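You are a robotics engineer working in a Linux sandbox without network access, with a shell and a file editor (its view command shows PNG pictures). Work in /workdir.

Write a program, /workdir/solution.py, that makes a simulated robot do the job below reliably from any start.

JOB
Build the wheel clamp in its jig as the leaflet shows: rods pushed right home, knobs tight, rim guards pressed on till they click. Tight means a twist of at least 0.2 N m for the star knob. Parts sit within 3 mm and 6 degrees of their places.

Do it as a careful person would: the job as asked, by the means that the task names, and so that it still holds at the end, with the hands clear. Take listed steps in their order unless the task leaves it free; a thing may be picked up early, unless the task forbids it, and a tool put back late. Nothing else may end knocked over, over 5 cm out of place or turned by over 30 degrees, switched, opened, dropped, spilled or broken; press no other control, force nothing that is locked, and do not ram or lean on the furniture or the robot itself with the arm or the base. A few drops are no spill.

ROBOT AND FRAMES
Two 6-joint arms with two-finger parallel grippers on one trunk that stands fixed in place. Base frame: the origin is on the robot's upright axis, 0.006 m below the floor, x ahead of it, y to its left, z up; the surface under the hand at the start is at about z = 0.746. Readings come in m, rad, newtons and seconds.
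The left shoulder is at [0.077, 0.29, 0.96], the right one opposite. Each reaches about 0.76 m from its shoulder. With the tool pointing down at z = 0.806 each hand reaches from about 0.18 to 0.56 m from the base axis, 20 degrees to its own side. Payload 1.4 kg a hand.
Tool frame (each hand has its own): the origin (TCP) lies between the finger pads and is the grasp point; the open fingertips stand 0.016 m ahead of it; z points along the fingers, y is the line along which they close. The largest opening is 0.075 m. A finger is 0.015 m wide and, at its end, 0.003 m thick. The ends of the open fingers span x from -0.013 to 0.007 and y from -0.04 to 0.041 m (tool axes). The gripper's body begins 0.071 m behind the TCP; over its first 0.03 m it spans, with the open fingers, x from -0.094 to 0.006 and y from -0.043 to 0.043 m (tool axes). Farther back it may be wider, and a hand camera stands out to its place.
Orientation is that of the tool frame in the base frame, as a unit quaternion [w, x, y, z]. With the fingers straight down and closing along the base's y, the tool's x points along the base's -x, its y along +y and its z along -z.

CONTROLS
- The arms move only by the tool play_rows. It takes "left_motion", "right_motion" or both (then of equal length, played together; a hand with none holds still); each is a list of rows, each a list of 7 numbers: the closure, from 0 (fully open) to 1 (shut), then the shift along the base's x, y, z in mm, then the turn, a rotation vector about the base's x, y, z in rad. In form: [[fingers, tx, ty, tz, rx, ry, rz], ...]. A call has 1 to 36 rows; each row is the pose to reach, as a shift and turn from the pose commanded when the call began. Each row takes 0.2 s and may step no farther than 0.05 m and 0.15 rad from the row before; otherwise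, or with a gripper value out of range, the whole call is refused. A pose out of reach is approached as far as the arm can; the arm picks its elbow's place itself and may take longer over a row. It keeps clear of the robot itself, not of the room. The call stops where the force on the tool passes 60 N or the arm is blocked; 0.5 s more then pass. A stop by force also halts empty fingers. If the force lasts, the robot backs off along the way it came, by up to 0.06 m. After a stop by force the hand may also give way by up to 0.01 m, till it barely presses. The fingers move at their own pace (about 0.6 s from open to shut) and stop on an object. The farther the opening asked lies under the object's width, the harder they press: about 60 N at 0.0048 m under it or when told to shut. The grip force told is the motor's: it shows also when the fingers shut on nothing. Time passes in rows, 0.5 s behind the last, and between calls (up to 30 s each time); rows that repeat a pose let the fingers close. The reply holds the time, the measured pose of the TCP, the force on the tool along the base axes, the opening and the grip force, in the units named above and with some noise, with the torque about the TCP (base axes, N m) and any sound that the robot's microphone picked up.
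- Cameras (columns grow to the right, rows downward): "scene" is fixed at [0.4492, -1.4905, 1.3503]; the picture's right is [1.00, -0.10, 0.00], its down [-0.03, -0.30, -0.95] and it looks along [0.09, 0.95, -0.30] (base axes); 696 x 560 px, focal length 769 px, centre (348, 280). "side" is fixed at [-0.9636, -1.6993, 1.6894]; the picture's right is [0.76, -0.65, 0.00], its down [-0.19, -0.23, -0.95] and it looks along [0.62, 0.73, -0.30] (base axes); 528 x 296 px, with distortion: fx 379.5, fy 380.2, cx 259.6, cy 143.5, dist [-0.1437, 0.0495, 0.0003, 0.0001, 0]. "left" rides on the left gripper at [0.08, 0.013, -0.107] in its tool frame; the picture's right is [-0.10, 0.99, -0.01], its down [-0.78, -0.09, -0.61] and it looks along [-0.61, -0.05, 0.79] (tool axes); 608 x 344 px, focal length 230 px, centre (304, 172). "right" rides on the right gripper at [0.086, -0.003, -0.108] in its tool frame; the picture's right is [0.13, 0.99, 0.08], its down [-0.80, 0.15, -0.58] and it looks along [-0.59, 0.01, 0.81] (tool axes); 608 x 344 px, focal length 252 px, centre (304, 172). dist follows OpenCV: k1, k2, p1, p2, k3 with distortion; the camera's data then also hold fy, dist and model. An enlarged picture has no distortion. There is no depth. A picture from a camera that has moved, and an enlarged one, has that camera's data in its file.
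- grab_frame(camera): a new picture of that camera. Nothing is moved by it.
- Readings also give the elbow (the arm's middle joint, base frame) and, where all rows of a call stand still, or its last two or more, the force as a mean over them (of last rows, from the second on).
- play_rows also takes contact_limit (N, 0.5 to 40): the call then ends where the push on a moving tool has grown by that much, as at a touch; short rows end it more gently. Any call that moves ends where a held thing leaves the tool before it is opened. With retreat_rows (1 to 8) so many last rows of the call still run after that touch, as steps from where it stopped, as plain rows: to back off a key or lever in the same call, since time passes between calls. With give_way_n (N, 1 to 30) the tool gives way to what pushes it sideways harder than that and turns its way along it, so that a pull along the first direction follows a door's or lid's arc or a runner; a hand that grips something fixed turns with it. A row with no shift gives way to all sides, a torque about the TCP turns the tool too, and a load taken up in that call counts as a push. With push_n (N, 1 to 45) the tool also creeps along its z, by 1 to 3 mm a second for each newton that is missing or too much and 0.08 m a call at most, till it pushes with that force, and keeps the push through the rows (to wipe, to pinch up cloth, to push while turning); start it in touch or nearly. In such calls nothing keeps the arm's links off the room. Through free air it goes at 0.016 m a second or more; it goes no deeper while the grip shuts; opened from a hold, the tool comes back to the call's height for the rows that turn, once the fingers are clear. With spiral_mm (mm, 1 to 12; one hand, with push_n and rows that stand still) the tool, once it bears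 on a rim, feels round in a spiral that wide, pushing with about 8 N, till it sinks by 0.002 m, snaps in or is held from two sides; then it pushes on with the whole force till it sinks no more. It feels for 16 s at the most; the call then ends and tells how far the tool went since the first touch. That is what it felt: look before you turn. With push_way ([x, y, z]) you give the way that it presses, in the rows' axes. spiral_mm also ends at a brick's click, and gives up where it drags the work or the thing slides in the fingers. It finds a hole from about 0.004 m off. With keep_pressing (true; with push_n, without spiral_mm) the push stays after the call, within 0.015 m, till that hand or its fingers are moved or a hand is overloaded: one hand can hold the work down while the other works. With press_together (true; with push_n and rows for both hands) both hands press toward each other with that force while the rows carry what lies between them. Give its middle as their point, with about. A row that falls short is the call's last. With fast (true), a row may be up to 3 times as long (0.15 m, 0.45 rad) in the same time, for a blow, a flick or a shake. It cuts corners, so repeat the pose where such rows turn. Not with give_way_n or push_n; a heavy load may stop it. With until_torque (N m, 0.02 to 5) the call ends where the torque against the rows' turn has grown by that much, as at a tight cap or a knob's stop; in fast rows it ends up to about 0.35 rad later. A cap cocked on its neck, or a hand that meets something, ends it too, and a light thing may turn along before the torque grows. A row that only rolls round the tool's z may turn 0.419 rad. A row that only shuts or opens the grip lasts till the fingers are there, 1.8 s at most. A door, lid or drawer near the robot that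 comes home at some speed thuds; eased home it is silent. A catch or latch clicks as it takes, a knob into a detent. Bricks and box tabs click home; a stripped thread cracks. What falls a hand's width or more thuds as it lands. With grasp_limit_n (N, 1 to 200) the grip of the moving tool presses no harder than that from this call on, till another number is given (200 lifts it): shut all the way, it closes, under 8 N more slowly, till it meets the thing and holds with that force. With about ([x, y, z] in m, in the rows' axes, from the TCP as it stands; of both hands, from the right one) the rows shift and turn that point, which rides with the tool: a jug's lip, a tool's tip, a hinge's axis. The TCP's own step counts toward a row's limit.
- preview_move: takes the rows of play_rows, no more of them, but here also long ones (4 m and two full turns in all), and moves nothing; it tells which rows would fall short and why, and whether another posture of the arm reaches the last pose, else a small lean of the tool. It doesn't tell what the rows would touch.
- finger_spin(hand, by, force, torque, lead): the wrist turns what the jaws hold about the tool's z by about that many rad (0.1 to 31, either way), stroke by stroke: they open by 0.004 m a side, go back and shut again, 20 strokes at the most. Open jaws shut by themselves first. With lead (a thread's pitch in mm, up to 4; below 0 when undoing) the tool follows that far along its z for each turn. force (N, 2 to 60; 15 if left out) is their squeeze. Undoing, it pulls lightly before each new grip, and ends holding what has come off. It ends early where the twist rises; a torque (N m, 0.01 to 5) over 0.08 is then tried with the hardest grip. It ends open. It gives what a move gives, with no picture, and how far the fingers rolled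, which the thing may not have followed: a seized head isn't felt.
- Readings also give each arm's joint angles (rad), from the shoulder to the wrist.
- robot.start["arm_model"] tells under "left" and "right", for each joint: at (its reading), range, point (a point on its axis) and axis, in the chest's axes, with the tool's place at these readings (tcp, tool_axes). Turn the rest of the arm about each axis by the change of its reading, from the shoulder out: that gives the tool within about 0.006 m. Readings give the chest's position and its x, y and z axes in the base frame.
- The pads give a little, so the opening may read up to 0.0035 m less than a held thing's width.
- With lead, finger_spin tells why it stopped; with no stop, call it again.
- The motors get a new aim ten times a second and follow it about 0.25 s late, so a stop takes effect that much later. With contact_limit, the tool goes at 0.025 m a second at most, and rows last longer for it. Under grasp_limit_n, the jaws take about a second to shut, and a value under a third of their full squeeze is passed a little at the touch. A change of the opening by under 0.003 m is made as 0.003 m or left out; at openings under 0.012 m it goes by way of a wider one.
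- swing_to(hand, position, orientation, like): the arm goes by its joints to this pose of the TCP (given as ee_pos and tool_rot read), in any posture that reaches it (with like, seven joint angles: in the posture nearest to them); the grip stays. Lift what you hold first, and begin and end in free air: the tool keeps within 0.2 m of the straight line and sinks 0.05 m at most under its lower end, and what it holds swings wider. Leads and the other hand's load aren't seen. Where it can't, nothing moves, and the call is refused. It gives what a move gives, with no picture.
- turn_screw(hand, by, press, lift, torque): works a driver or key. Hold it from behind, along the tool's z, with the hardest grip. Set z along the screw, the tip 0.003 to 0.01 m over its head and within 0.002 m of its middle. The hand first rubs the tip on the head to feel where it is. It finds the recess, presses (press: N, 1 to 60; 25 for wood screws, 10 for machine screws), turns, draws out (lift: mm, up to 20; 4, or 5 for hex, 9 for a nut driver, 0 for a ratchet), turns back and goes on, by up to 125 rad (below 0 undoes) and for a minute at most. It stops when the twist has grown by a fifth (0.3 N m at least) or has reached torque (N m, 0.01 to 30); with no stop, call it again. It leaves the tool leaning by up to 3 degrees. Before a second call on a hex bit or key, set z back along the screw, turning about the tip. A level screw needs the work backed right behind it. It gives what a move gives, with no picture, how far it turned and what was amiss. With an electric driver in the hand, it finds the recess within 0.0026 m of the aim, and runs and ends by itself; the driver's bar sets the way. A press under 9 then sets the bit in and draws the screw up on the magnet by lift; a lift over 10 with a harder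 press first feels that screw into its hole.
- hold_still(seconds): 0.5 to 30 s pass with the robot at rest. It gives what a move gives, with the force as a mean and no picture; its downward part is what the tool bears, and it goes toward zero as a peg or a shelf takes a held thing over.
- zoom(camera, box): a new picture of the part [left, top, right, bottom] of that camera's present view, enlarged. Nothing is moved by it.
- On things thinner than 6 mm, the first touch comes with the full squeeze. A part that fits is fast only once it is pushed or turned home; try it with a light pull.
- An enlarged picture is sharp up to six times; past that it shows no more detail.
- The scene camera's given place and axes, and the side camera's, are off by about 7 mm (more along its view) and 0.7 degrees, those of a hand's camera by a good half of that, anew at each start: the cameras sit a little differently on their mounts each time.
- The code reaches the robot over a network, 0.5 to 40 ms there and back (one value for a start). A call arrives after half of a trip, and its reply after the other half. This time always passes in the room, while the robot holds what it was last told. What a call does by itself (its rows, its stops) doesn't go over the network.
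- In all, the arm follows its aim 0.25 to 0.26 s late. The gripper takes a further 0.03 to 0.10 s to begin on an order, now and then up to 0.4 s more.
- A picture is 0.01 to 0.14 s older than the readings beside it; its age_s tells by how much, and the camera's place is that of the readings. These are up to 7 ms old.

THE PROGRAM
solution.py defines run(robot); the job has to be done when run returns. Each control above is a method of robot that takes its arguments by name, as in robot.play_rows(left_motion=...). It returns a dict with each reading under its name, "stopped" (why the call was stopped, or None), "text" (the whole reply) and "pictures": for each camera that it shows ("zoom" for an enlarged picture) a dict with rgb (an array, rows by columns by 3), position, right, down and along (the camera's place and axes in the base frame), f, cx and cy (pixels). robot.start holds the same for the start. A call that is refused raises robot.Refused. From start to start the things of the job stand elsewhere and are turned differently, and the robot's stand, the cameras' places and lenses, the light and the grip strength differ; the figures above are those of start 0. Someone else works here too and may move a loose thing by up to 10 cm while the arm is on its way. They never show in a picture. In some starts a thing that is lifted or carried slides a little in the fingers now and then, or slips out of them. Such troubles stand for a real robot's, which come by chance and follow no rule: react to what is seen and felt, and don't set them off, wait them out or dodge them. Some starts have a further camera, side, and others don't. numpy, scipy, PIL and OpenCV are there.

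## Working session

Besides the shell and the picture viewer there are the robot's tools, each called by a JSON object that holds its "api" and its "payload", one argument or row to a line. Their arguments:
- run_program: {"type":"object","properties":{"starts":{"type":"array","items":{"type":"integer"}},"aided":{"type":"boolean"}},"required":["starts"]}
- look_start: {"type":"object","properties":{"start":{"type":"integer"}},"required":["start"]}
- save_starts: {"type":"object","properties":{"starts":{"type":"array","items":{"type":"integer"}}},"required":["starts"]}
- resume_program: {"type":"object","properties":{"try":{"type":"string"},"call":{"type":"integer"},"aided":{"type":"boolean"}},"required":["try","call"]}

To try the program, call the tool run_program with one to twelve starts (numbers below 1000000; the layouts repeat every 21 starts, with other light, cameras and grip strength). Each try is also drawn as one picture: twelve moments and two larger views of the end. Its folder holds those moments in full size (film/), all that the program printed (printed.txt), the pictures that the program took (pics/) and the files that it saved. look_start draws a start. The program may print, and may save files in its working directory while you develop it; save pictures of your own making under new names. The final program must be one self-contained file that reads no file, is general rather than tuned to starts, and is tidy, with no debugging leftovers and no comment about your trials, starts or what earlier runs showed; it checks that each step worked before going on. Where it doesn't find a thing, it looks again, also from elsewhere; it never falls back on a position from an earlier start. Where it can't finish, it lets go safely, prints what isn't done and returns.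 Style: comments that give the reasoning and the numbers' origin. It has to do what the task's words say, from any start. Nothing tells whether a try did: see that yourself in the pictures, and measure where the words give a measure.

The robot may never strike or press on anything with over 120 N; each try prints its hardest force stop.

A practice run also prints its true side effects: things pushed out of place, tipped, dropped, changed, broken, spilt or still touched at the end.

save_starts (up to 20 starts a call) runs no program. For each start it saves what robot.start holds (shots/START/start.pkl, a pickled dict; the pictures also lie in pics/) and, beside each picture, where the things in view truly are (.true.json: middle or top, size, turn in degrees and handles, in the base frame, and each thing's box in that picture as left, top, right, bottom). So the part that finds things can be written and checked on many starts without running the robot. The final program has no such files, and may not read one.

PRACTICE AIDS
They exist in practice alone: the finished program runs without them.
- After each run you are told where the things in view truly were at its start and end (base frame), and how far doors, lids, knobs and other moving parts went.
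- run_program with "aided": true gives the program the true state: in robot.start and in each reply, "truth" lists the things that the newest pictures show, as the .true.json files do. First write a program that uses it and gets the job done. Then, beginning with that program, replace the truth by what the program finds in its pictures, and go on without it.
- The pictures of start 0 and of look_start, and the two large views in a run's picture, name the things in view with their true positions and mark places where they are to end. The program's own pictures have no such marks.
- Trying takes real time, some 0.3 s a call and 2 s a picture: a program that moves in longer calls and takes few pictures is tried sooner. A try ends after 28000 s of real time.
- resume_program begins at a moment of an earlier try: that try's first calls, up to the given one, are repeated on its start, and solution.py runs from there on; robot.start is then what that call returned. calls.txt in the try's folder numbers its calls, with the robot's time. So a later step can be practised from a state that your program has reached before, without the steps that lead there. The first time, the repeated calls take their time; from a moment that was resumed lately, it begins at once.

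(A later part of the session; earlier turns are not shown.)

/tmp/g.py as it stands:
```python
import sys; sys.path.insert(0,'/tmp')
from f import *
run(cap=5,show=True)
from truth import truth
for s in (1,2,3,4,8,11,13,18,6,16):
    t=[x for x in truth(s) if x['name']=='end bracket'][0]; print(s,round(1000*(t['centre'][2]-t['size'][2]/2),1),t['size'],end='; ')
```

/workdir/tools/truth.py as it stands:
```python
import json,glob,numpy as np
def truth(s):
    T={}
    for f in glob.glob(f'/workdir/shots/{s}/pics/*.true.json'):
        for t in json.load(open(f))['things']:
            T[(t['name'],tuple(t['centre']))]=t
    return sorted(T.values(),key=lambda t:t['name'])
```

```bash
cd /workdir && wc -l src/* && cat src/90_build.py && cat exp/g.py
```

```text
   222 src/10_geom.py
   166 src/20_shapes.py
   172 src/25_kinds.py
   301 src/30_fit.py
   273 src/40_arm.py
   145 src/50_bench.py
   182 src/60_calibrate.py
   162 src/65_search.py
    87 src/68_locate.py
   113 src/70_survey.py
   225 src/80_plan.py
   212 src/85_handle.py
   344 src/90_build.py
    81 src/95_run.py
  2685 total


# ---------------------------------------------------------------------------------------------
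# The steps. Each has two halves: one takes the part from the hand to its seat, and the other
# looks whether it is home and works on it till it is.
# ---------------------------------------------------------------------------------------------

HOME = 2.2  # mm that a part may seem off: the 3 allowed, less the error of a picture


def release(arm, seat, gap):
    thing = arm.load
    thing.T, thing.seat, seat.thing = seat.T, seat, thing
    let_go(arm, gap)


def press(arm, way, forces):
    """Press along `way` with each of these forces in turn, till a click is heard or the hand
    begins to slide: by the readings the arm's links alone give way by 0.2 mm to the newton."""
    start, force = arm.tool, 0
    for force in forces:
        arm.push(arm.tool, force * way, rows=3)
        P('   press', force, arm.force, (arm.tool - start)[:3, 3], arm.clicked)  #D
        if arm.clicked or norm((arm.tool - start)[:3, 3]) > 5 + 0.3 * force:
            break
    # The links spring back, so the force is taken off in steps.
    for rest in np.r_[np.arange(force - 12, 5, -12), 2, 0]:
        arm.push(arm.tool, rest * way, rows=2)


def press_home(arm, seat, height):
    """Press the load down to where the tool has this height. Over 15 N the fingers slide on it."""
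    arm.push(shifted(arm.tool, (height - arm.tool[2, 3]) * EZ), -6 * EZ, rows=6)
    press(arm, -EZ, (7, 11, 15) if seat.name == 'rim guard' and not arm.clicked else ())
    seat.firm |= seat.name != 'rim guard' or arm.clicked


def set_bracket(bench, arm, seat):
    tool, gap = carry(bench, arm, seat, seat.way[0])
    home = tool @ arm.hold
    for _ in range(4):
        if lower(arm, offer(bench, arm, seat, home)[2, 3] - 1) < 3.5:
            return release(arm, seat, gap)
        P('MISSED')  #D
        arm.shift(20 * EZ)
    raise Trouble(f'the {seat.label} does not go into its pocket')


def set_upright(bench, arm, seat):
    height, gap = insert(bench, arm, seat, 4.5)
    press_home(arm, seat, height)
    release(arm, seat, gap)


def seen_rise(bench, seat, arm, enough=HOME):
    """How many mm a part stands over its seat. The arm that has just left it looks first, if there
    is one; unless that shows less than `enough`, it is looked at from other sides too."""
    thing, sights, fits = seat.thing, [], []
    headings = range(0, 60, 12) if thing.name == 'star knob' else [0]
    prior = spread((1, 1, 5), np.array([2, 2, 2 * len(headings)]) * DEG)
    for _ in range(3):
        arm = arm or bench.face(thing, thing.marks, lambda some: 4 * some[:, 2] + likeness(some, sights))
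        view, arm = arm.look(np.vstack([thing.corners, circle(24) + seat.T[:3, 3] - 25 * EZ]), 12), None
        sights.append(unit(view.eye - thing.middle))
        seen = see_host(bench, seat, view)
        fit = max((refine(thing.shape, seen @ seat.T @ at(z=rise) @ spin(2, turn * DEG), [view], prior,
                          bench.hulls(thing, thing.middle), 2)
                   for rise in np.arange(0, seat.depth, 4) for turn in headings), key=lambda fit: fit.score)
        view.log['fits'].append((thing.name, fit.T))  #D
        P('seated %.2f' % fit.score, tw(twist_to(seen @ seat.T, fit.T)), terr(thing))  #D
        if fit.score > FOUND:
            # A lean of 4 degrees counts like standing just too high.
            rise = max((fit.T - seen @ seat.T)[2, 3], HOME - 4 + angle(fit.T[:3, 2], EZ) / DEG)
            if rise < enough:
                return rise
            fits.append((fit.score, rise, inv(seen) @ fit.T))
    if not fits:
        raise Lost(thing, 'is not in its seat')
    _, rise, thing.T = max(fits, key=rating)
    return rise


def finish_upright(bench, seat, arm):
    thing = seat.thing
    for again in (True, True, False):
        if seen_rise(bench, seat, arm) < HOME:
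            return
        move = Move(bench, thing, Grasps(bench, thing, Place(thing.T)))
        P('AGAIN', move.cost)  #D
        if again and move.cost < np.inf and grasp(bench, move):
            arm = move.arm
            press_home(arm, seat, arm.tool[2, 3] + (seat.T - thing.T)[2, 3])
            release(arm, seat, move.gap)
    raise Lost(thing, 'sits wrongly')


def thumb_guard(bench, seat):
    """Press on a guard's top with the shut fingertips, up to the 42 N that a push fit may take."""
    guard, guard.T = seat.thing, seat.T
    tips = Grips([(0, -SPARE[1], at(z=guard.shape.bounds[1, 2]) @ facing(0, np.arange(8, 65, 4) * DEG) @ at(-7, 0, -16))])
    move = Move(bench, guard, Grasps(bench, guard, seat, tips))
    arm = move.arm
    P('THUMB', arm.side, '%.1f' % move.cost, '%.0f' % (angle(move.pick[:3, 2], -EZ) / DEG))  #D
    if move.cost == np.inf:
        raise Trouble(f'the top of the {seat.label} is out of reach')
    bench.park(bench.other(arm))
    bench.travel(arm, arm.over(move.pick, 20))
    arm.set_gap(0)
    for height in (5, 2):
        locate(bench, guard, [arm.look(guard.corners, 10)], 6)
        arm.settle(shifted(move.pick, guard.middle - apply(seat.T, guard.kind.middle) + height * EZ), 0.8, 1.5)
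    lower(arm, arm.tool[2, 3] - 4, 3)
    # The claws stand outside the pockets, and a push straight down would tip the clamp. One that
    # leans inwards by 12 degrees passes through the pocket's edge.
    inward = -np.sign(apply(inv(bench.jig.T), guard.middle)[0]) * bench.jig.T[:3, 0]
    guard.T, arm.clicked = seat.T, False
    press(arm, unit(0.0 * inward - EZ), range(6, 47, 5))
    seat.firm = arm.clicked
    let_go(arm, 2 * GUARD_RADIUS + SPARE[0])
    return arm


def finish_guard(bench, seat, arm):
    for pressed in range(4):
        # Short of its click a guard stands only 2 mm high. One that is seen right down after two
        # full pushes is on, even if nothing was heard.
        rise = seen_rise(bench, seat, arm, HOME if seat.firm else 1 if pressed > 1 else seat.depth - 3)
        if rise < (HOME if seat.firm else 1 if pressed > 1 else -math.inf):
            return
        if rise > seat.depth - 3:
            raise Lost(seat.thing, 'sits wrongly')
        arm = thumb_guard(bench, seat)
    raise Trouble(f'the {seat.label} does not click')


def sight_rod(bench, arm, seat, order):
    """Measure the held rod against the sliding bracket. The hand's own fingers hide the rod's tip,
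    so the other hand looks, from above and from the side."""
    rod, tool = arm.load, arm.tool
    mouth = seat.depth - rod.shape.bounds[1, 2]
    marks = apply(seat.T, np.arange(mouth + 10, mouth + 130, 15)[:, None] * EZ)
    views = []
    for liked in (EZ + bench.jig.T[:3, 0], -bench.jig.T[:3, 0] - EZ / 2)[::order]:
        other = bench.face(rod, marks[:5], lambda sights: -5 * sights @ liked, [bench.other(arm)])
        views.append(other.look(np.vstack([marks, seat.host.thing.corners]), 5))
        views[-1].T = inv(see_host(bench, seat, views[-1])) @ views[-1].T
        views[-1].log['T'] = views[-1].T; views[-1].log['fits'] = [(seat.host.name, seat.host.T)]  #D
    prior = spread(4, np.array([1, 4, 1]) * DEG, tool[:3, :3], apply(tool, PAD) - rod.middle)
    fit = fit_rod(rod.shape, rod.T, views, prior, 16, bench.hulls(rod) + arm.hulls())
    for view in views: view.log['fits'].append((rod.name, fit.T))  #D
    P('  rod %.2f' % fit.score, fit.count, tw(twist_to(rod.T, fit.T)), [unit(v.eye - marks[0]) for v in views])  #D
    if fit.score < FOUND:
        raise Trouble('the rod in the hand could not be seen')
    rod.T, arm.hold = fit.T, inv(tool) @ fit.T


def glide(arm, T, way, stride=20.0):
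    """Move along `way` so as to end at T, and take out the drift across it after every stride.
    Gives up where the tool trails by 12 mm. Returns how far it is left short."""
    ahead, count = unit(way), math.ceil(norm(way) / stride)
    goals = [arm.reading_for(shifted(T, share * way)) for share in np.linspace(-1, 0, count + 1)]
    for last, goal in zip(goals, goals[1:]):
        miss = twist_to(arm.reading, last)
        trailing = miss[:3] @ ahead
        P('    glide', tw(miss), arm.force)  #D
        if trailing > 12:
            break
        miss[:3] -= trailing * ahead
        arm.shift(twist_to(last, goal) + 0.6 * miss, 6)
    return (T[:3, 3] - arm.tool[:3, 3]) @ ahead


def line_up_rod(bench, arm, seat, home):
    """Hold the rod in line with its bores. Returns the tool's pose for the rod being home."""
    for attempt in range(3):
        sight_rod(bench, arm, seat, (-1) ** attempt)
        rod, tool = arm.load, home @ inv(arm.hold)
        miss = np.cross(apply(rod.T, rod.shape.bounds * EZ) - home[:3, 3], home[:3, 2])
        P('  miss', miss.ravel(), terr(rod))  #D
        tip = apply(inv(tool) @ seat.T, rod.shape.bounds[0] * EZ)
        arm.settle(shifted(tool, seat.way[0]), 1.0, 0.8, 8, tip, 0.6 * DEG)
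        if np.abs(miss).max() < 4:
            break
    bench.park(bench.other(arm))
    return tool


def set_rod(bench, arm, seat):
    rod, ahead, (outside, inside) = arm.load, -seat.T[:3, 2], seat.way
    tool, gap = carry(bench, arm, seat, outside - 20 * ahead)
    home = tool @ arm.hold
    arm.settle(shifted(tool, outside), 2, 2, square=0.6 * DEG)
    for _ in range(4):
        tool = line_up_rod(bench, arm, seat, home)
        short = glide(arm, shifted(tool, inside), inside - outside, 10)
        P('short %.1f' % short)  #D
        # A rod that butts against the carriage stays 22 mm short.
        if short < 12:
            release(arm, seat, gap)
            rod.T = shifted(seat.T, inside - short * ahead)
            return
        glide(arm, shifted(tool, outside), outside - inside + short * ahead)
    raise Trouble(f'the {seat.label} does not go into its bores')


def shove_rod(bench, seat):
    """Push a rod home by its tail, with the fingers leaning the way that it goes."""
    rod, ahead = seat.thing, -seat.T[:3, 2]
    way = (seat.T[:3, 3] - rod.middle) @ ahead * ahead
    tail = Grips([(8 + 8 * G[2, 2], 2 * ROD_RADIUS, [G])
                  for G in round_grips(LYING, ROD_HALF - 16, 6, range(-60, 61, 10)) if G[2, 2] < 0.01], bench.scale)
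    move = Move(bench, rod, Grasps(bench, rod, Place(seat.T, (-way, 0 * EZ)), tail))
    if move.cost == np.inf:
        raise Trouble(f'the {seat.label} cannot be taken by its tail')
    arm, move.place, move.pick, move.put = move.arm, Place(seat.T, (-way, 0 * EZ)), shifted(move.pick, -way), move.pick
    P('shove', arm.side, '%.1f' % move.cost, move.put[:3, 2], move.put[:3, 0], move.blocker(bench))  #D
    if make_room(bench, move):
        return
    bench.park(bench.other(arm))
    arm.opening = move.gap
    bench.travel(arm, arm.over(move.pick, 25))
    arm.settle(move.pick, 0.8, 0.8, 4)
    arm.set_gap(0)
    short = glide(arm, move.put, way)
    # Where it stops early, its tip has met a bore's edge; stirring the tail helps it in.
    for stir in circle(3, 0, 4) @ seat.T[:3, :3].T:
        if short > 15:
            P('STIR %.1f' % short)  #D
            arm.push(shifted(move.put, -short * ahead), 8 * ahead + stir)
    end = move.put if short <= 15 else arm.tool
    if short <= 15:
        arm.push(end, 18 * ahead, rows=8)
        seat.firm = True
    P('push', tw(twist_to(arm.tool, move.put)), arm.force)  #D
    arm.push(end, 3 * ahead)
    rod.T = shifted(seat.T, min((arm.tool - move.put)[:3, 3] @ ahead, 0) * ahead)
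    let_go(arm, move.gap)


def rod_short(bench, seat):
    """By how many mm a rod's tail, seen from above, is short of home."""
    rod, ahead = seat.thing, -seat.T[:3, 2]
    marks = apply(rod.T, (rod.shape.bounds[1, 2] - np.arange(-10, 35, 10))[:, None] * EZ)
    arm = bench.face(rod, marks, lambda sights: 5 * np.abs(sights @ ahead) - 2 * sights[:, 2])
    view = arm.look(np.vstack([marks, seat.host.thing.corners]), 15)
    view.T = inv(see_host(bench, seat, view)) @ view.T
    fit = fit_rod(rod.shape, rod.T, [view], spread((0.5, 0.5, 10), 0.2 * DEG, rod.T[:3, :3]), 10, bench.hulls(rod))
    view.log['T'] = view.T; view.log['fits'] = [(seat.host.name, seat.host.T), (rod.name, fit.T)]  #D
    P('rod short %.1f seen %.1f score %.2f' % ((seat.T - rod.T)[:3, 3] @ ahead, (seat.T - fit.T)[:3, 3] @ ahead, fit.score), fit.count)  #D
    return (seat.T - fit.T)[:3, 3] @ ahead


def finish_rod(bench, seat, _):
    last = math.inf
    for _ in range(6):
        if seat.firm:
            short = rod_short(bench, seat)
            seat.thing.T = seat.T @ at(z=short)
            # The brackets' play in their pockets makes a rod that is home seem up to 2 mm short.
            # Deep in the last bore nothing but its cap can stop it twice at the same spot.
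            if short < HOME + 2 or last - 1 < short < 8:
                return
            last = short
        shove_rod(bench, seat)
    raise Trouble(f'the {seat.label} does not go home')


KNOB_GAP = 48  # the star is 37 to 40 mm across
THREAD, PITCH = 7.2, 1.2  # mm that a knob runs down once it rests on the stud, and mm a turn
TIGHT = 0.5  # N m as read: the 0.2 asked for, with room for the joints' friction


def best_stroke(bench, seat):
    """The longest clockwise stroke that a hand can make on a knob: the arm and its tool poses.
    An upright hand seldom reaches that far, so a leaning one swings round the stud."""
    knob, strokes = seat.thing, []
    grips = [G for G in knob.kind.grips.poses if G[1, 1] > 0.999 and G[0, 2] > -0.01 and G[2, 2] < 0]
    for arm, grip in itertools.product(bench.arms, grips):
        tools = seat.T @ spin(2, -np.arange(72) * 5 * DEG) @ grip
        good = np.minimum(arm.joints(tools)[1], arm.joints(shifted(tools, 8 * EZ))[1]) > 0.1
        good[good] = room_costs(bench, arm, knob, tools[good], KNOB_GAP) < 2.5
        for first in np.flatnonzero(good & ~np.roll(good, 1)):
            count = np.roll(good, -first).argmin()
            spare = max(count - 37, 0) // 2
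            strokes.append((min(count, 37) - grip[0, 2], arm, np.roll(tools, -first, 0)[spare:count - spare]))
    return max(strokes, key=rating)[1:]


def knob_torque(arm, seat):
    """How hard (N m) a knob resists being turned clockwise. Friction alone shows as 0.1."""
    return (arm.torque + np.cross(arm.tool[:3, 3] - seat.T[:3, 3], arm.force) / 1000)[2]


def tighten(bench, seat):
    """Run a knob down stroke by stroke. A grip of 15 N slips at 0.3 to 0.9 N m, so the end of the
    thread is met softly. The last twist is given with the full grip, and measured."""
    arm, tools = best_stroke(bench, seat)
    bench.park(bench.other(arm))
    arm.opening, left = KNOB_GAP, THREAD * bench.scale
    bench.travel(arm, arm.over(tools[0], 25))
    while left > -THREAD / 2:
        view = arm.look(seat.thing.corners, 25)
        stroke = shifted(see_host(bench, seat, view) @ tools, max(left, 0) * EZ)
        arm.settle(stroke[0], 2, 2, square=2 * DEG)
        arm.set_gap(0, 15)
        if arm.gap < 25:
            raise Lost(seat.thing, 'is not on its stud')
        # Aiming 3 mm low keeps some newtons on the thread, so that it takes.
        path = arm.joints(shifted(stroke, -3 * EZ))[0]
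        for k in range(0, len(path) - 1, 6):
            arm.follow(path[k:k + 7], 1.4)
            if knob_torque(arm, seat) > 0.25:
                arm.set_gap(0)
                arm.push(arm.tool, 0 * EZ, -1.1 * EZ)
                P('tight?', knob_torque(arm, seat), left, terr(seat.thing))  #D
                tight = knob_torque(arm, seat) > TIGHT
                arm.push(arm.tool, 0 * EZ, -0.2 * EZ, rows=2)
                if tight:
                    let_go(arm, KNOB_GAP)
                    return arm
                arm.set_gap(0, 15)
        left -= PITCH * (len(path) - 1) / 72
        arm.set_gap(KNOB_GAP)
        arm.follow(arm.joints(stroke)[0][::-1], 1.4)
    raise Trouble(f'the {seat.label} does not get tight')


def set_knob(bench, arm, seat):
    height, gap = insert(bench, arm, seat, 3.5)
    lower(arm, height + THREAD - 1, 5)
    release(arm, seat, gap)


def finish_knob(bench, seat, arm):
    if not seat.firm:
        arm = tighten(bench, seat)
    seat.firm = seen_rise(bench, seat, arm) < HOME
    if not seat.firm:
        raise Trouble(f'the {seat.label} binds short of its seat')


STEPS = {'guide rod': (set_rod, finish_rod), 'star knob': (set_knob, finish_knob),
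         'clamp claw': (set_upright, finish_upright), 'rim guard': (set_upright, finish_guard),
         **dict.fromkeys(POCKET_Y, (set_bracket, finish_upright))}
def cap_press(bench,seat,z):
    guard=seat.thing; guard.T=shifted(seat.T,1.8*EZ)
    move=Move(bench,guard,Grasps(bench,guard,Place(guard.T),Grips([(0,17,round_grips(UPRIGHT,z+2,2,range(0,60,5),[0]))],bench.scale)))
    P('CAP',move.arm.side,angle(move.pick[:3,2],-EZ)/DEG)
    if grasp(bench,move):
        arm=move.arm; P('gap',arm.gap); arm.look(guard.corners,15)
        press(arm,-EZ,range(6,42,5)); arm.look(guard.corners,15); P('gap',arm.gap); release(arm,seat,move.gap)
    return move.arm
@dev_run
def run(robot):
    b=restore(robot); b.unseen=0
    _push=Arm.push
    def push(self,*a,**k):
        _push(self,*a,**k); r=robot.grab_frame(camera='scene')
        print('       ',[(t['name'][:3],[round(1000*x) for x in t['centre']],t['tilt']) for t in r['truth'] if t['name'] in('clamp claw','rim guard') and norm(1000*np.array(t['centre'])-self.tool[:3,3])<60],self.gap)
    Arm.push=push
    for k,seat in enumerate(b.seats[11:14]):
        seat.firm=False
        if k==1: arm=thumb_guard(b,seat)
        if not seat.firm: arm=cap_press(b,seat,15.5)
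        seen_rise(b,seat,arm,5)
```

```bash
cd /workdir && cat src/85_handle.py && cat src/95_run.py
```

```text
# ---------------------------------------------------------------------------------------------
# Handling. Every grip and every approach is measured again by the hand's camera from close by,
# because only things seen in one picture are known against each other to tenths of a mm.
# ---------------------------------------------------------------------------------------------

PAD = np.array([1.0, 0, 10])  # where the fingers hold a part, in the tool frame


def check_grip(arm):
    """The thinnest thing that is ever held is a stud of 6 mm."""
    if arm.gap < 2.5:
        thing, arm.load = arm.load, None
        raise Lost(thing, 'is not between the fingers')


def fit_hold(bench, arm, view, askew=False):
    """Measure how the load sits in the fingers. It can only slide and turn between the pads,
    unless it was taken askew."""
    check_grip(arm)
    if arm.load.name == 'guide rod':
        return
    shape, tool = arm.load.shape, arm.tool
    believed, pad = tool @ arm.hold, apply(tool, PAD)
    others = bench.hulls(arm.load, pad)
    shift, turn = ((4, 4, 4), (20, 10, 20)) if askew else ((3, 0.3, 3), (0.7, 6, 0.7))
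    prior = spread(shift, np.array(turn) * DEG, tool[:3, :3], pad - believed[:3, 3])
    trials = [a * tool[:3, 1] for a in range(-24, 25, 4)] + [a * EZ for a in range(-32, 33, 4) if askew]
    starts = [found for trial in trials for found in slide(shape, turned(believed, trial * DEG, pad), view, 10, 2, others)]
    starts = [believed] + [T for _, T in sorted(starts, key=rating)[-3:]]
    fit = max((refine(shape, T, [view], prior, others, 2, believed) for T in starts), key=lambda fit: fit.score)
    view.log['fits'].append((arm.load.name, fit.T))  #D
    P('  hold %.2f' % fit.score, fit.count, tw(lever(PAD - arm.hold[:3, 3]) @ twist_to(arm.hold, inv(tool) @ fit.T)), 'gap %.1f' % arm.gap)  #D
    if fit.score > FOUND:
        arm.hold = inv(tool) @ fit.T
    arm.load.T = tool @ arm.hold


def grasp(bench, move):
    """Close the fingers on a thing as planned. False if it lies otherwise than the plan assumed."""
    arm, thing = move.arm, move.thing
    grip, thing.origin = inv(thing.T) @ move.pick, Place(thing.T)
    bench.park(bench.other(arm))
    arm.opening = move.gap
    bench.travel(arm, shifted(move.pick, HOVER * EZ))
    view = arm.look(thing.corners, 17)
    found = locate(bench, thing, [view], 14)
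    if found and thing.name == 'guide rod':
        # From above neither its ends nor its height show, and taken off centre it would droop.
        found = locate(bench, thing, [view, side_view(bench, thing, [arm])], 12, fresh=True)
    if not found:
        raise Lost(thing, 'is gone from its place')
    change = twist_to(move.pick, thing.T @ grip)
    if norm(change[:2]) > 7 or abs(change[2]) > 6 or norm(change[3:]) > 6 * DEG:
        return False
    if thing.name == 'guide rod':
        bench.travel(arm, shifted(move.pick, HOVER * EZ))
    for height in (14, 0):
        arm.settle(shifted(thing.T @ grip, height * EZ), 1.0, 1.5, 3)
        locate(bench, thing, [arm.look(thing.corners, 8)], 4)
    arm.settle(thing.T @ grip, 1.0, 1.5, 3)
    arm.set_gap(0)
    arm.load, arm.hold, arm.clicked = thing, inv(grip), False
    check_grip(arm)
    return True


def lower(arm, height, lag=7.0):
    """Go down till the tool is at this height or trails its aim by `lag` mm, which takes about as
    many newtons; friction alone accounts for up to 4 mm. Returns how far it is left above."""
    while True:
        above, behind = arm.tool[2, 3] - height, arm.reading[2, 3] - arm.aim[2, 3]
        P('    lower above %.1f behind %.1f' % (above, behind), arm.force, (arm.reading - arm.aim)[:2, 3])  #D
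        if above < 0.3 or behind > lag:
            return above
        arm.shift(-min(max(above, 1.5), lag + 1.5 - behind) * EZ, 4)


def let_go(arm, gap):
    arm.load = None
    arm.set_gap(gap)
    arm.shift(HOVER * EZ, 8)


def present_grip(arm):
    """The pads give, so a part is about 2 mm wider than the opening reads."""
    return Grips([(0, arm.gap + 2, [inv(arm.hold)])])


def way_to_hold(bench, arm, place):
    """The best tool pose that has the load at a place, as it is now held, and the opening there."""
    tools, costs, gaps = best_tools(bench, arm, arm.load, place, present_grip(arm))
    if costs[0] == np.inf:
        raise Trouble(f'the {arm.load.name} cannot be put down as it is held')
    return tools[0], gaps[0]


def carry(bench, arm, place, shift):
    """Take the load to a place but for `shift`, and see there whether it has slid. Returns the
    tool's pose for the load being at the place, and how wide the fingers may open there."""
    bench.travel(arm, shifted(way_to_hold(bench, arm, place)[0], shift))
    fit_hold(bench, arm, arm.look(arm.load.corners, 12))
    tool, gap = way_to_hold(bench, arm, place)
    if norm(twist_to(arm.tool, tool)[3:]) > 6 * DEG:
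        bench.travel(arm, shifted(tool, shift))
    return tool, gap


def easiest_place(bench, arm, waiting=None):
    """Where the load is best laid as it is now held, so that it is easy to take again."""
    thing = arm.load
    costs = [(best_tools(bench, arm, thing, place, present_grip(arm))[1][0] + norm((place.T - thing.T)[:3, 3]) / 200, place)
             for place in free_places(bench, thing, thing.kind.rests, waiting)]
    costs = [(cost + Grasps(bench, thing, Place(place.T)).costs.min(), place)
             for cost, place in sorted(costs, key=rating)[:12]]
    return min([(TOO_TIGHT, thing.origin)] + costs, key=rating)[1]


def put_down(bench, arm, place):
    thing = arm.load
    tool, gap = carry(bench, arm, place, 20 * EZ)
    arm.settle(shifted(tool, 7 * EZ), 1.5, 2, 3)
    lower(arm, tool[2, 3] - 3, 4.5)
    thing.T = place.T
    let_go(arm, gap)
    # Whether a rod has stayed shows only from the side, and is seen to when it is taken again.
    if thing.name != 'guide rod' and not locate(bench, thing, [arm.look(thing.corners, 20)], 18, fresh=True):
        raise Lost(thing, 'did not stay where it was put')


def perform(bench, move, waiting=None):
    """Carry out a move. True if it leaves the part in the hand, ready for its seat."""
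    arm = move.arm
    P('move', move.thing.name, move.thing.middle.round(), arm.side, '%.1f' % move.cost, '%.0f' % (angle(move.pick[:3, 2], -EZ) / DEG), *(('%.0f' % (angle(move.put[:3, 2], -EZ) / DEG), 'to', getattr(move.place, 'label', move.place.T[:3, 3].round())) if move.place else ['ROUGH']))  #D
    if not grasp(bench, move):
        return False
    arm.shift(HOVER * EZ, 8)
    fit_hold(bench, arm, arm.look(move.thing.corners, 12), askew=move.place is None)
    if not isinstance(move.place, Seat):
        put_down(bench, arm, move.place or easiest_place(bench, arm, waiting))
    return arm.load is not None


def make_room(bench, move):
    """Lay aside a part that stands in the way of a move. False if there is none."""
    blocker = move.blocker(bench)
    if blocker:
        perform(bench, plan(bench, [blocker], waiting=move), move)
    return blocker is not None


def bring(bench, seat):
    """Get a part for this seat into a hand, held so that it can be built in."""
    for _ in range(12):
        move = plan(bench, [thing for thing in bench.things if thing.loose and thing.name == seat.name], seat)
        if not make_room(bench, move) and perform(bench, move):
            return move.arm
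    raise Trouble(f'no {seat.name} could be brought')


def see_host(bench, seat, view):
    """How the thing that takes this seat's part appears shifted in a view, as a transform."""
    host, spot = seat.host.thing if seat.host else bench.jig, seat.T[:3, 3]
    others = bench.hulls(host, host.middle)
    prior = spread(1.5, 0.3 * DEG, pivot=spot - host.T[:3, 3])
    starts = [host.T] + [T for _, T in slide(host.shape, host.T, view, 6, 1, others, 2)]
    fit = max((refine(host.shape, T, [view], prior, others, believed=host.T) for T in starts), key=lambda fit: fit.score)
    view.log['fits'].append((host.name, fit.T))  #D
    P('  host %.2f' % fit.score, fit.count, tw(lever(spot - host.T[:3, 3]) @ twist_to(host.T, fit.T)))  #D
    return fit.T @ inv(host.T) if fit.score > FOUND else np.eye(4)


def offer(bench, arm, seat, home, short=0.0):
    """Steer the load by sight to 2.5 mm over the mouth of its seat, and `short` mm from there
    towards the camera. Returns the tool's pose for the load being home."""
    thing = arm.load
    for height in (6, 3, 2.5, 2.5, 2.5, 2.5, 2.5):
        view = arm.look(np.vstack([thing.corners, circle(24) + seat.T[:3, 3]]), 4)
        fit_hold(bench, arm, view)
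        goal = see_host(bench, seat, view) @ home
        back = unit((view.eye - goal[:3, 3]) * [1, 1, 0])
        miss = twist_to(thing.T, shifted(goal, (seat.depth + height) * EZ + short * back))
        P('  miss across %.2f along %.2f' % (np.cross(miss[:3], back)[2], -miss[:3] @ back), tw(miss)[2:])  #D
        sideways = abs(np.cross(miss[:3], back)[2])
        if height < 3 and sideways < 0.45 and norm(miss[:2]) < 1 and abs(miss[2]) < 3 and norm(miss[3:]) < 2 * DEG:
            break
        arm.shift(0.75 * miss, about=thing.T[:3, 3])
    return goal @ inv(arm.hold)


def insert(bench, arm, seat, enough):
    """Start a round part `enough` mm into its seat. Pictures tell left and right to 0.2 mm but
    distance only to 1 mm, so it lands short and slides on, lightly, till it drops in. Returns the
    tool's height for the part being home, and how wide the fingers may open there."""
    tool, gap = carry(bench, arm, seat, seat.way[0])
    home = tool @ arm.hold
    for short in (1.2, 2, 3, 0.5, 2, 4, -1):
        tool = offer(bench, arm, seat, home, short)
        ready, mouth = arm.aim, shifted(tool @ arm.hold, seat.depth * EZ)[:3, 3]
        onward = unit((mouth - (tool @ arm.mount)[:3, 3]) * [1, 1, 0])
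        for slide_on, sink in ((0, arm.load.T[2, 3] - mouth[2] + 2), (2, 2), (0.5, 2), (0, 2), (0, 2), (0, 2)):
            arm.shift(slide_on * onward - sink * EZ, 1.5)
            off = arm.load.T[:3, 3] - mouth
            P('  @ %.2f %.2f %.2f' % (np.cross(off, onward)[2], off @ onward, off[2]), 'behind %.1f' % (arm.reading - arm.aim)[2, 3], arm.force)  #D
            if norm(off[:2]) > 5:
                break
            if off[2] < -enough:
                return tool[2, 3], gap
        P('MISSED')  #D
        arm.shift(twist_to(arm.aim, shifted(ready, 8 * EZ)))
    raise Trouble(f'the {seat.label} does not go on')


# ---------------------------------------------------------------------------------------------
# The job as a whole, and getting back on track after a slip or a part that someone has moved.
# ---------------------------------------------------------------------------------------------

def free_hands(bench):
    """Take off all force, lift the hands, and lay down whatever they still hold."""
    for arm in bench.arms:
        if arm.lag > 7:
            arm.push(arm.tool, 0 * EZ)
        if arm.load and arm.load.loose:
            with contextlib.suppress(Trouble):
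                arm.set_gap(0)
                check_grip(arm)
                arm.shift(HOVER / 2 * EZ)
                fit_hold(bench, arm, arm.look(arm.load.corners, 20))
                put_down(bench, arm, easiest_place(bench, arm))
        if arm.load:
            # As a last resort it is let down onto whatever lies under it.
            arm.load.lost |= arm.load.loose
            with contextlib.suppress(Trouble):
                lower(arm, bench.table, 5)
            let_go(arm, arm.gap + SPARE[0])
        elif arm.tool[2, 3] < bench.table + 130:
            let_go(arm, arm.opening or arm.gap + SPARE[0])


def find_lost(bench):
    for thing in [thing for thing in bench.things if thing.lost]:
        bench.things.remove(thing)
        if thing.seat:
            thing.seat.thing, thing.seat.firm = None, False
        seek(bench, thing.kind, thing.middle)
    restock(bench)


def build_in(bench, seat):
    place, finish = STEPS[seat.name]
    arm = None
    find_lost(bench)
    if seat.thing is None:
        arm = bring(bench, seat)
        place(bench, arm, seat)
    finish(bench, seat, arm)
    seat.done = True
    ckpt(bench, seat.label)  #D


def persist(tries, step, bench, *arguments):
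    """Do a step; if anything at all goes wrong in it, free the hands and begin it again."""
    for attempt in range(tries):
        try:
            if attempt:
                free_hands(bench)
            return step(bench, *arguments)
        except Exception as trouble:
            P('TROUBLE', trouble if isinstance(trouble, Trouble) else traceback.format_exc()); ckpt(bench, 'trouble')  #D
            if attempt == tries - 1:
                raise
            print(f'Trying again: {trouble}')


def run(robot):
    bench = Bench(robot)
    try:
        persist(3, calibrate, bench)
        persist(3, take_stock, bench)
        bench.seats = make_seats(bench)
        ckpt(bench, 'stock')  #D
        for seat in bench.seats:
            persist(6, build_in, bench, seat)
        print('The clamp is built.')
    except Exception as trouble:
        left = [seat.label for seat in bench.seats if not seat.done] or ['the whole clamp']
        print(f'Stopped: {trouble}. Not done: {", ".join(left)}.')
            free_hands(bench)
    for arm in bench.arms:
        with contextlib.suppress(Trouble, robot.Refused):
            bench.park(arm)
```

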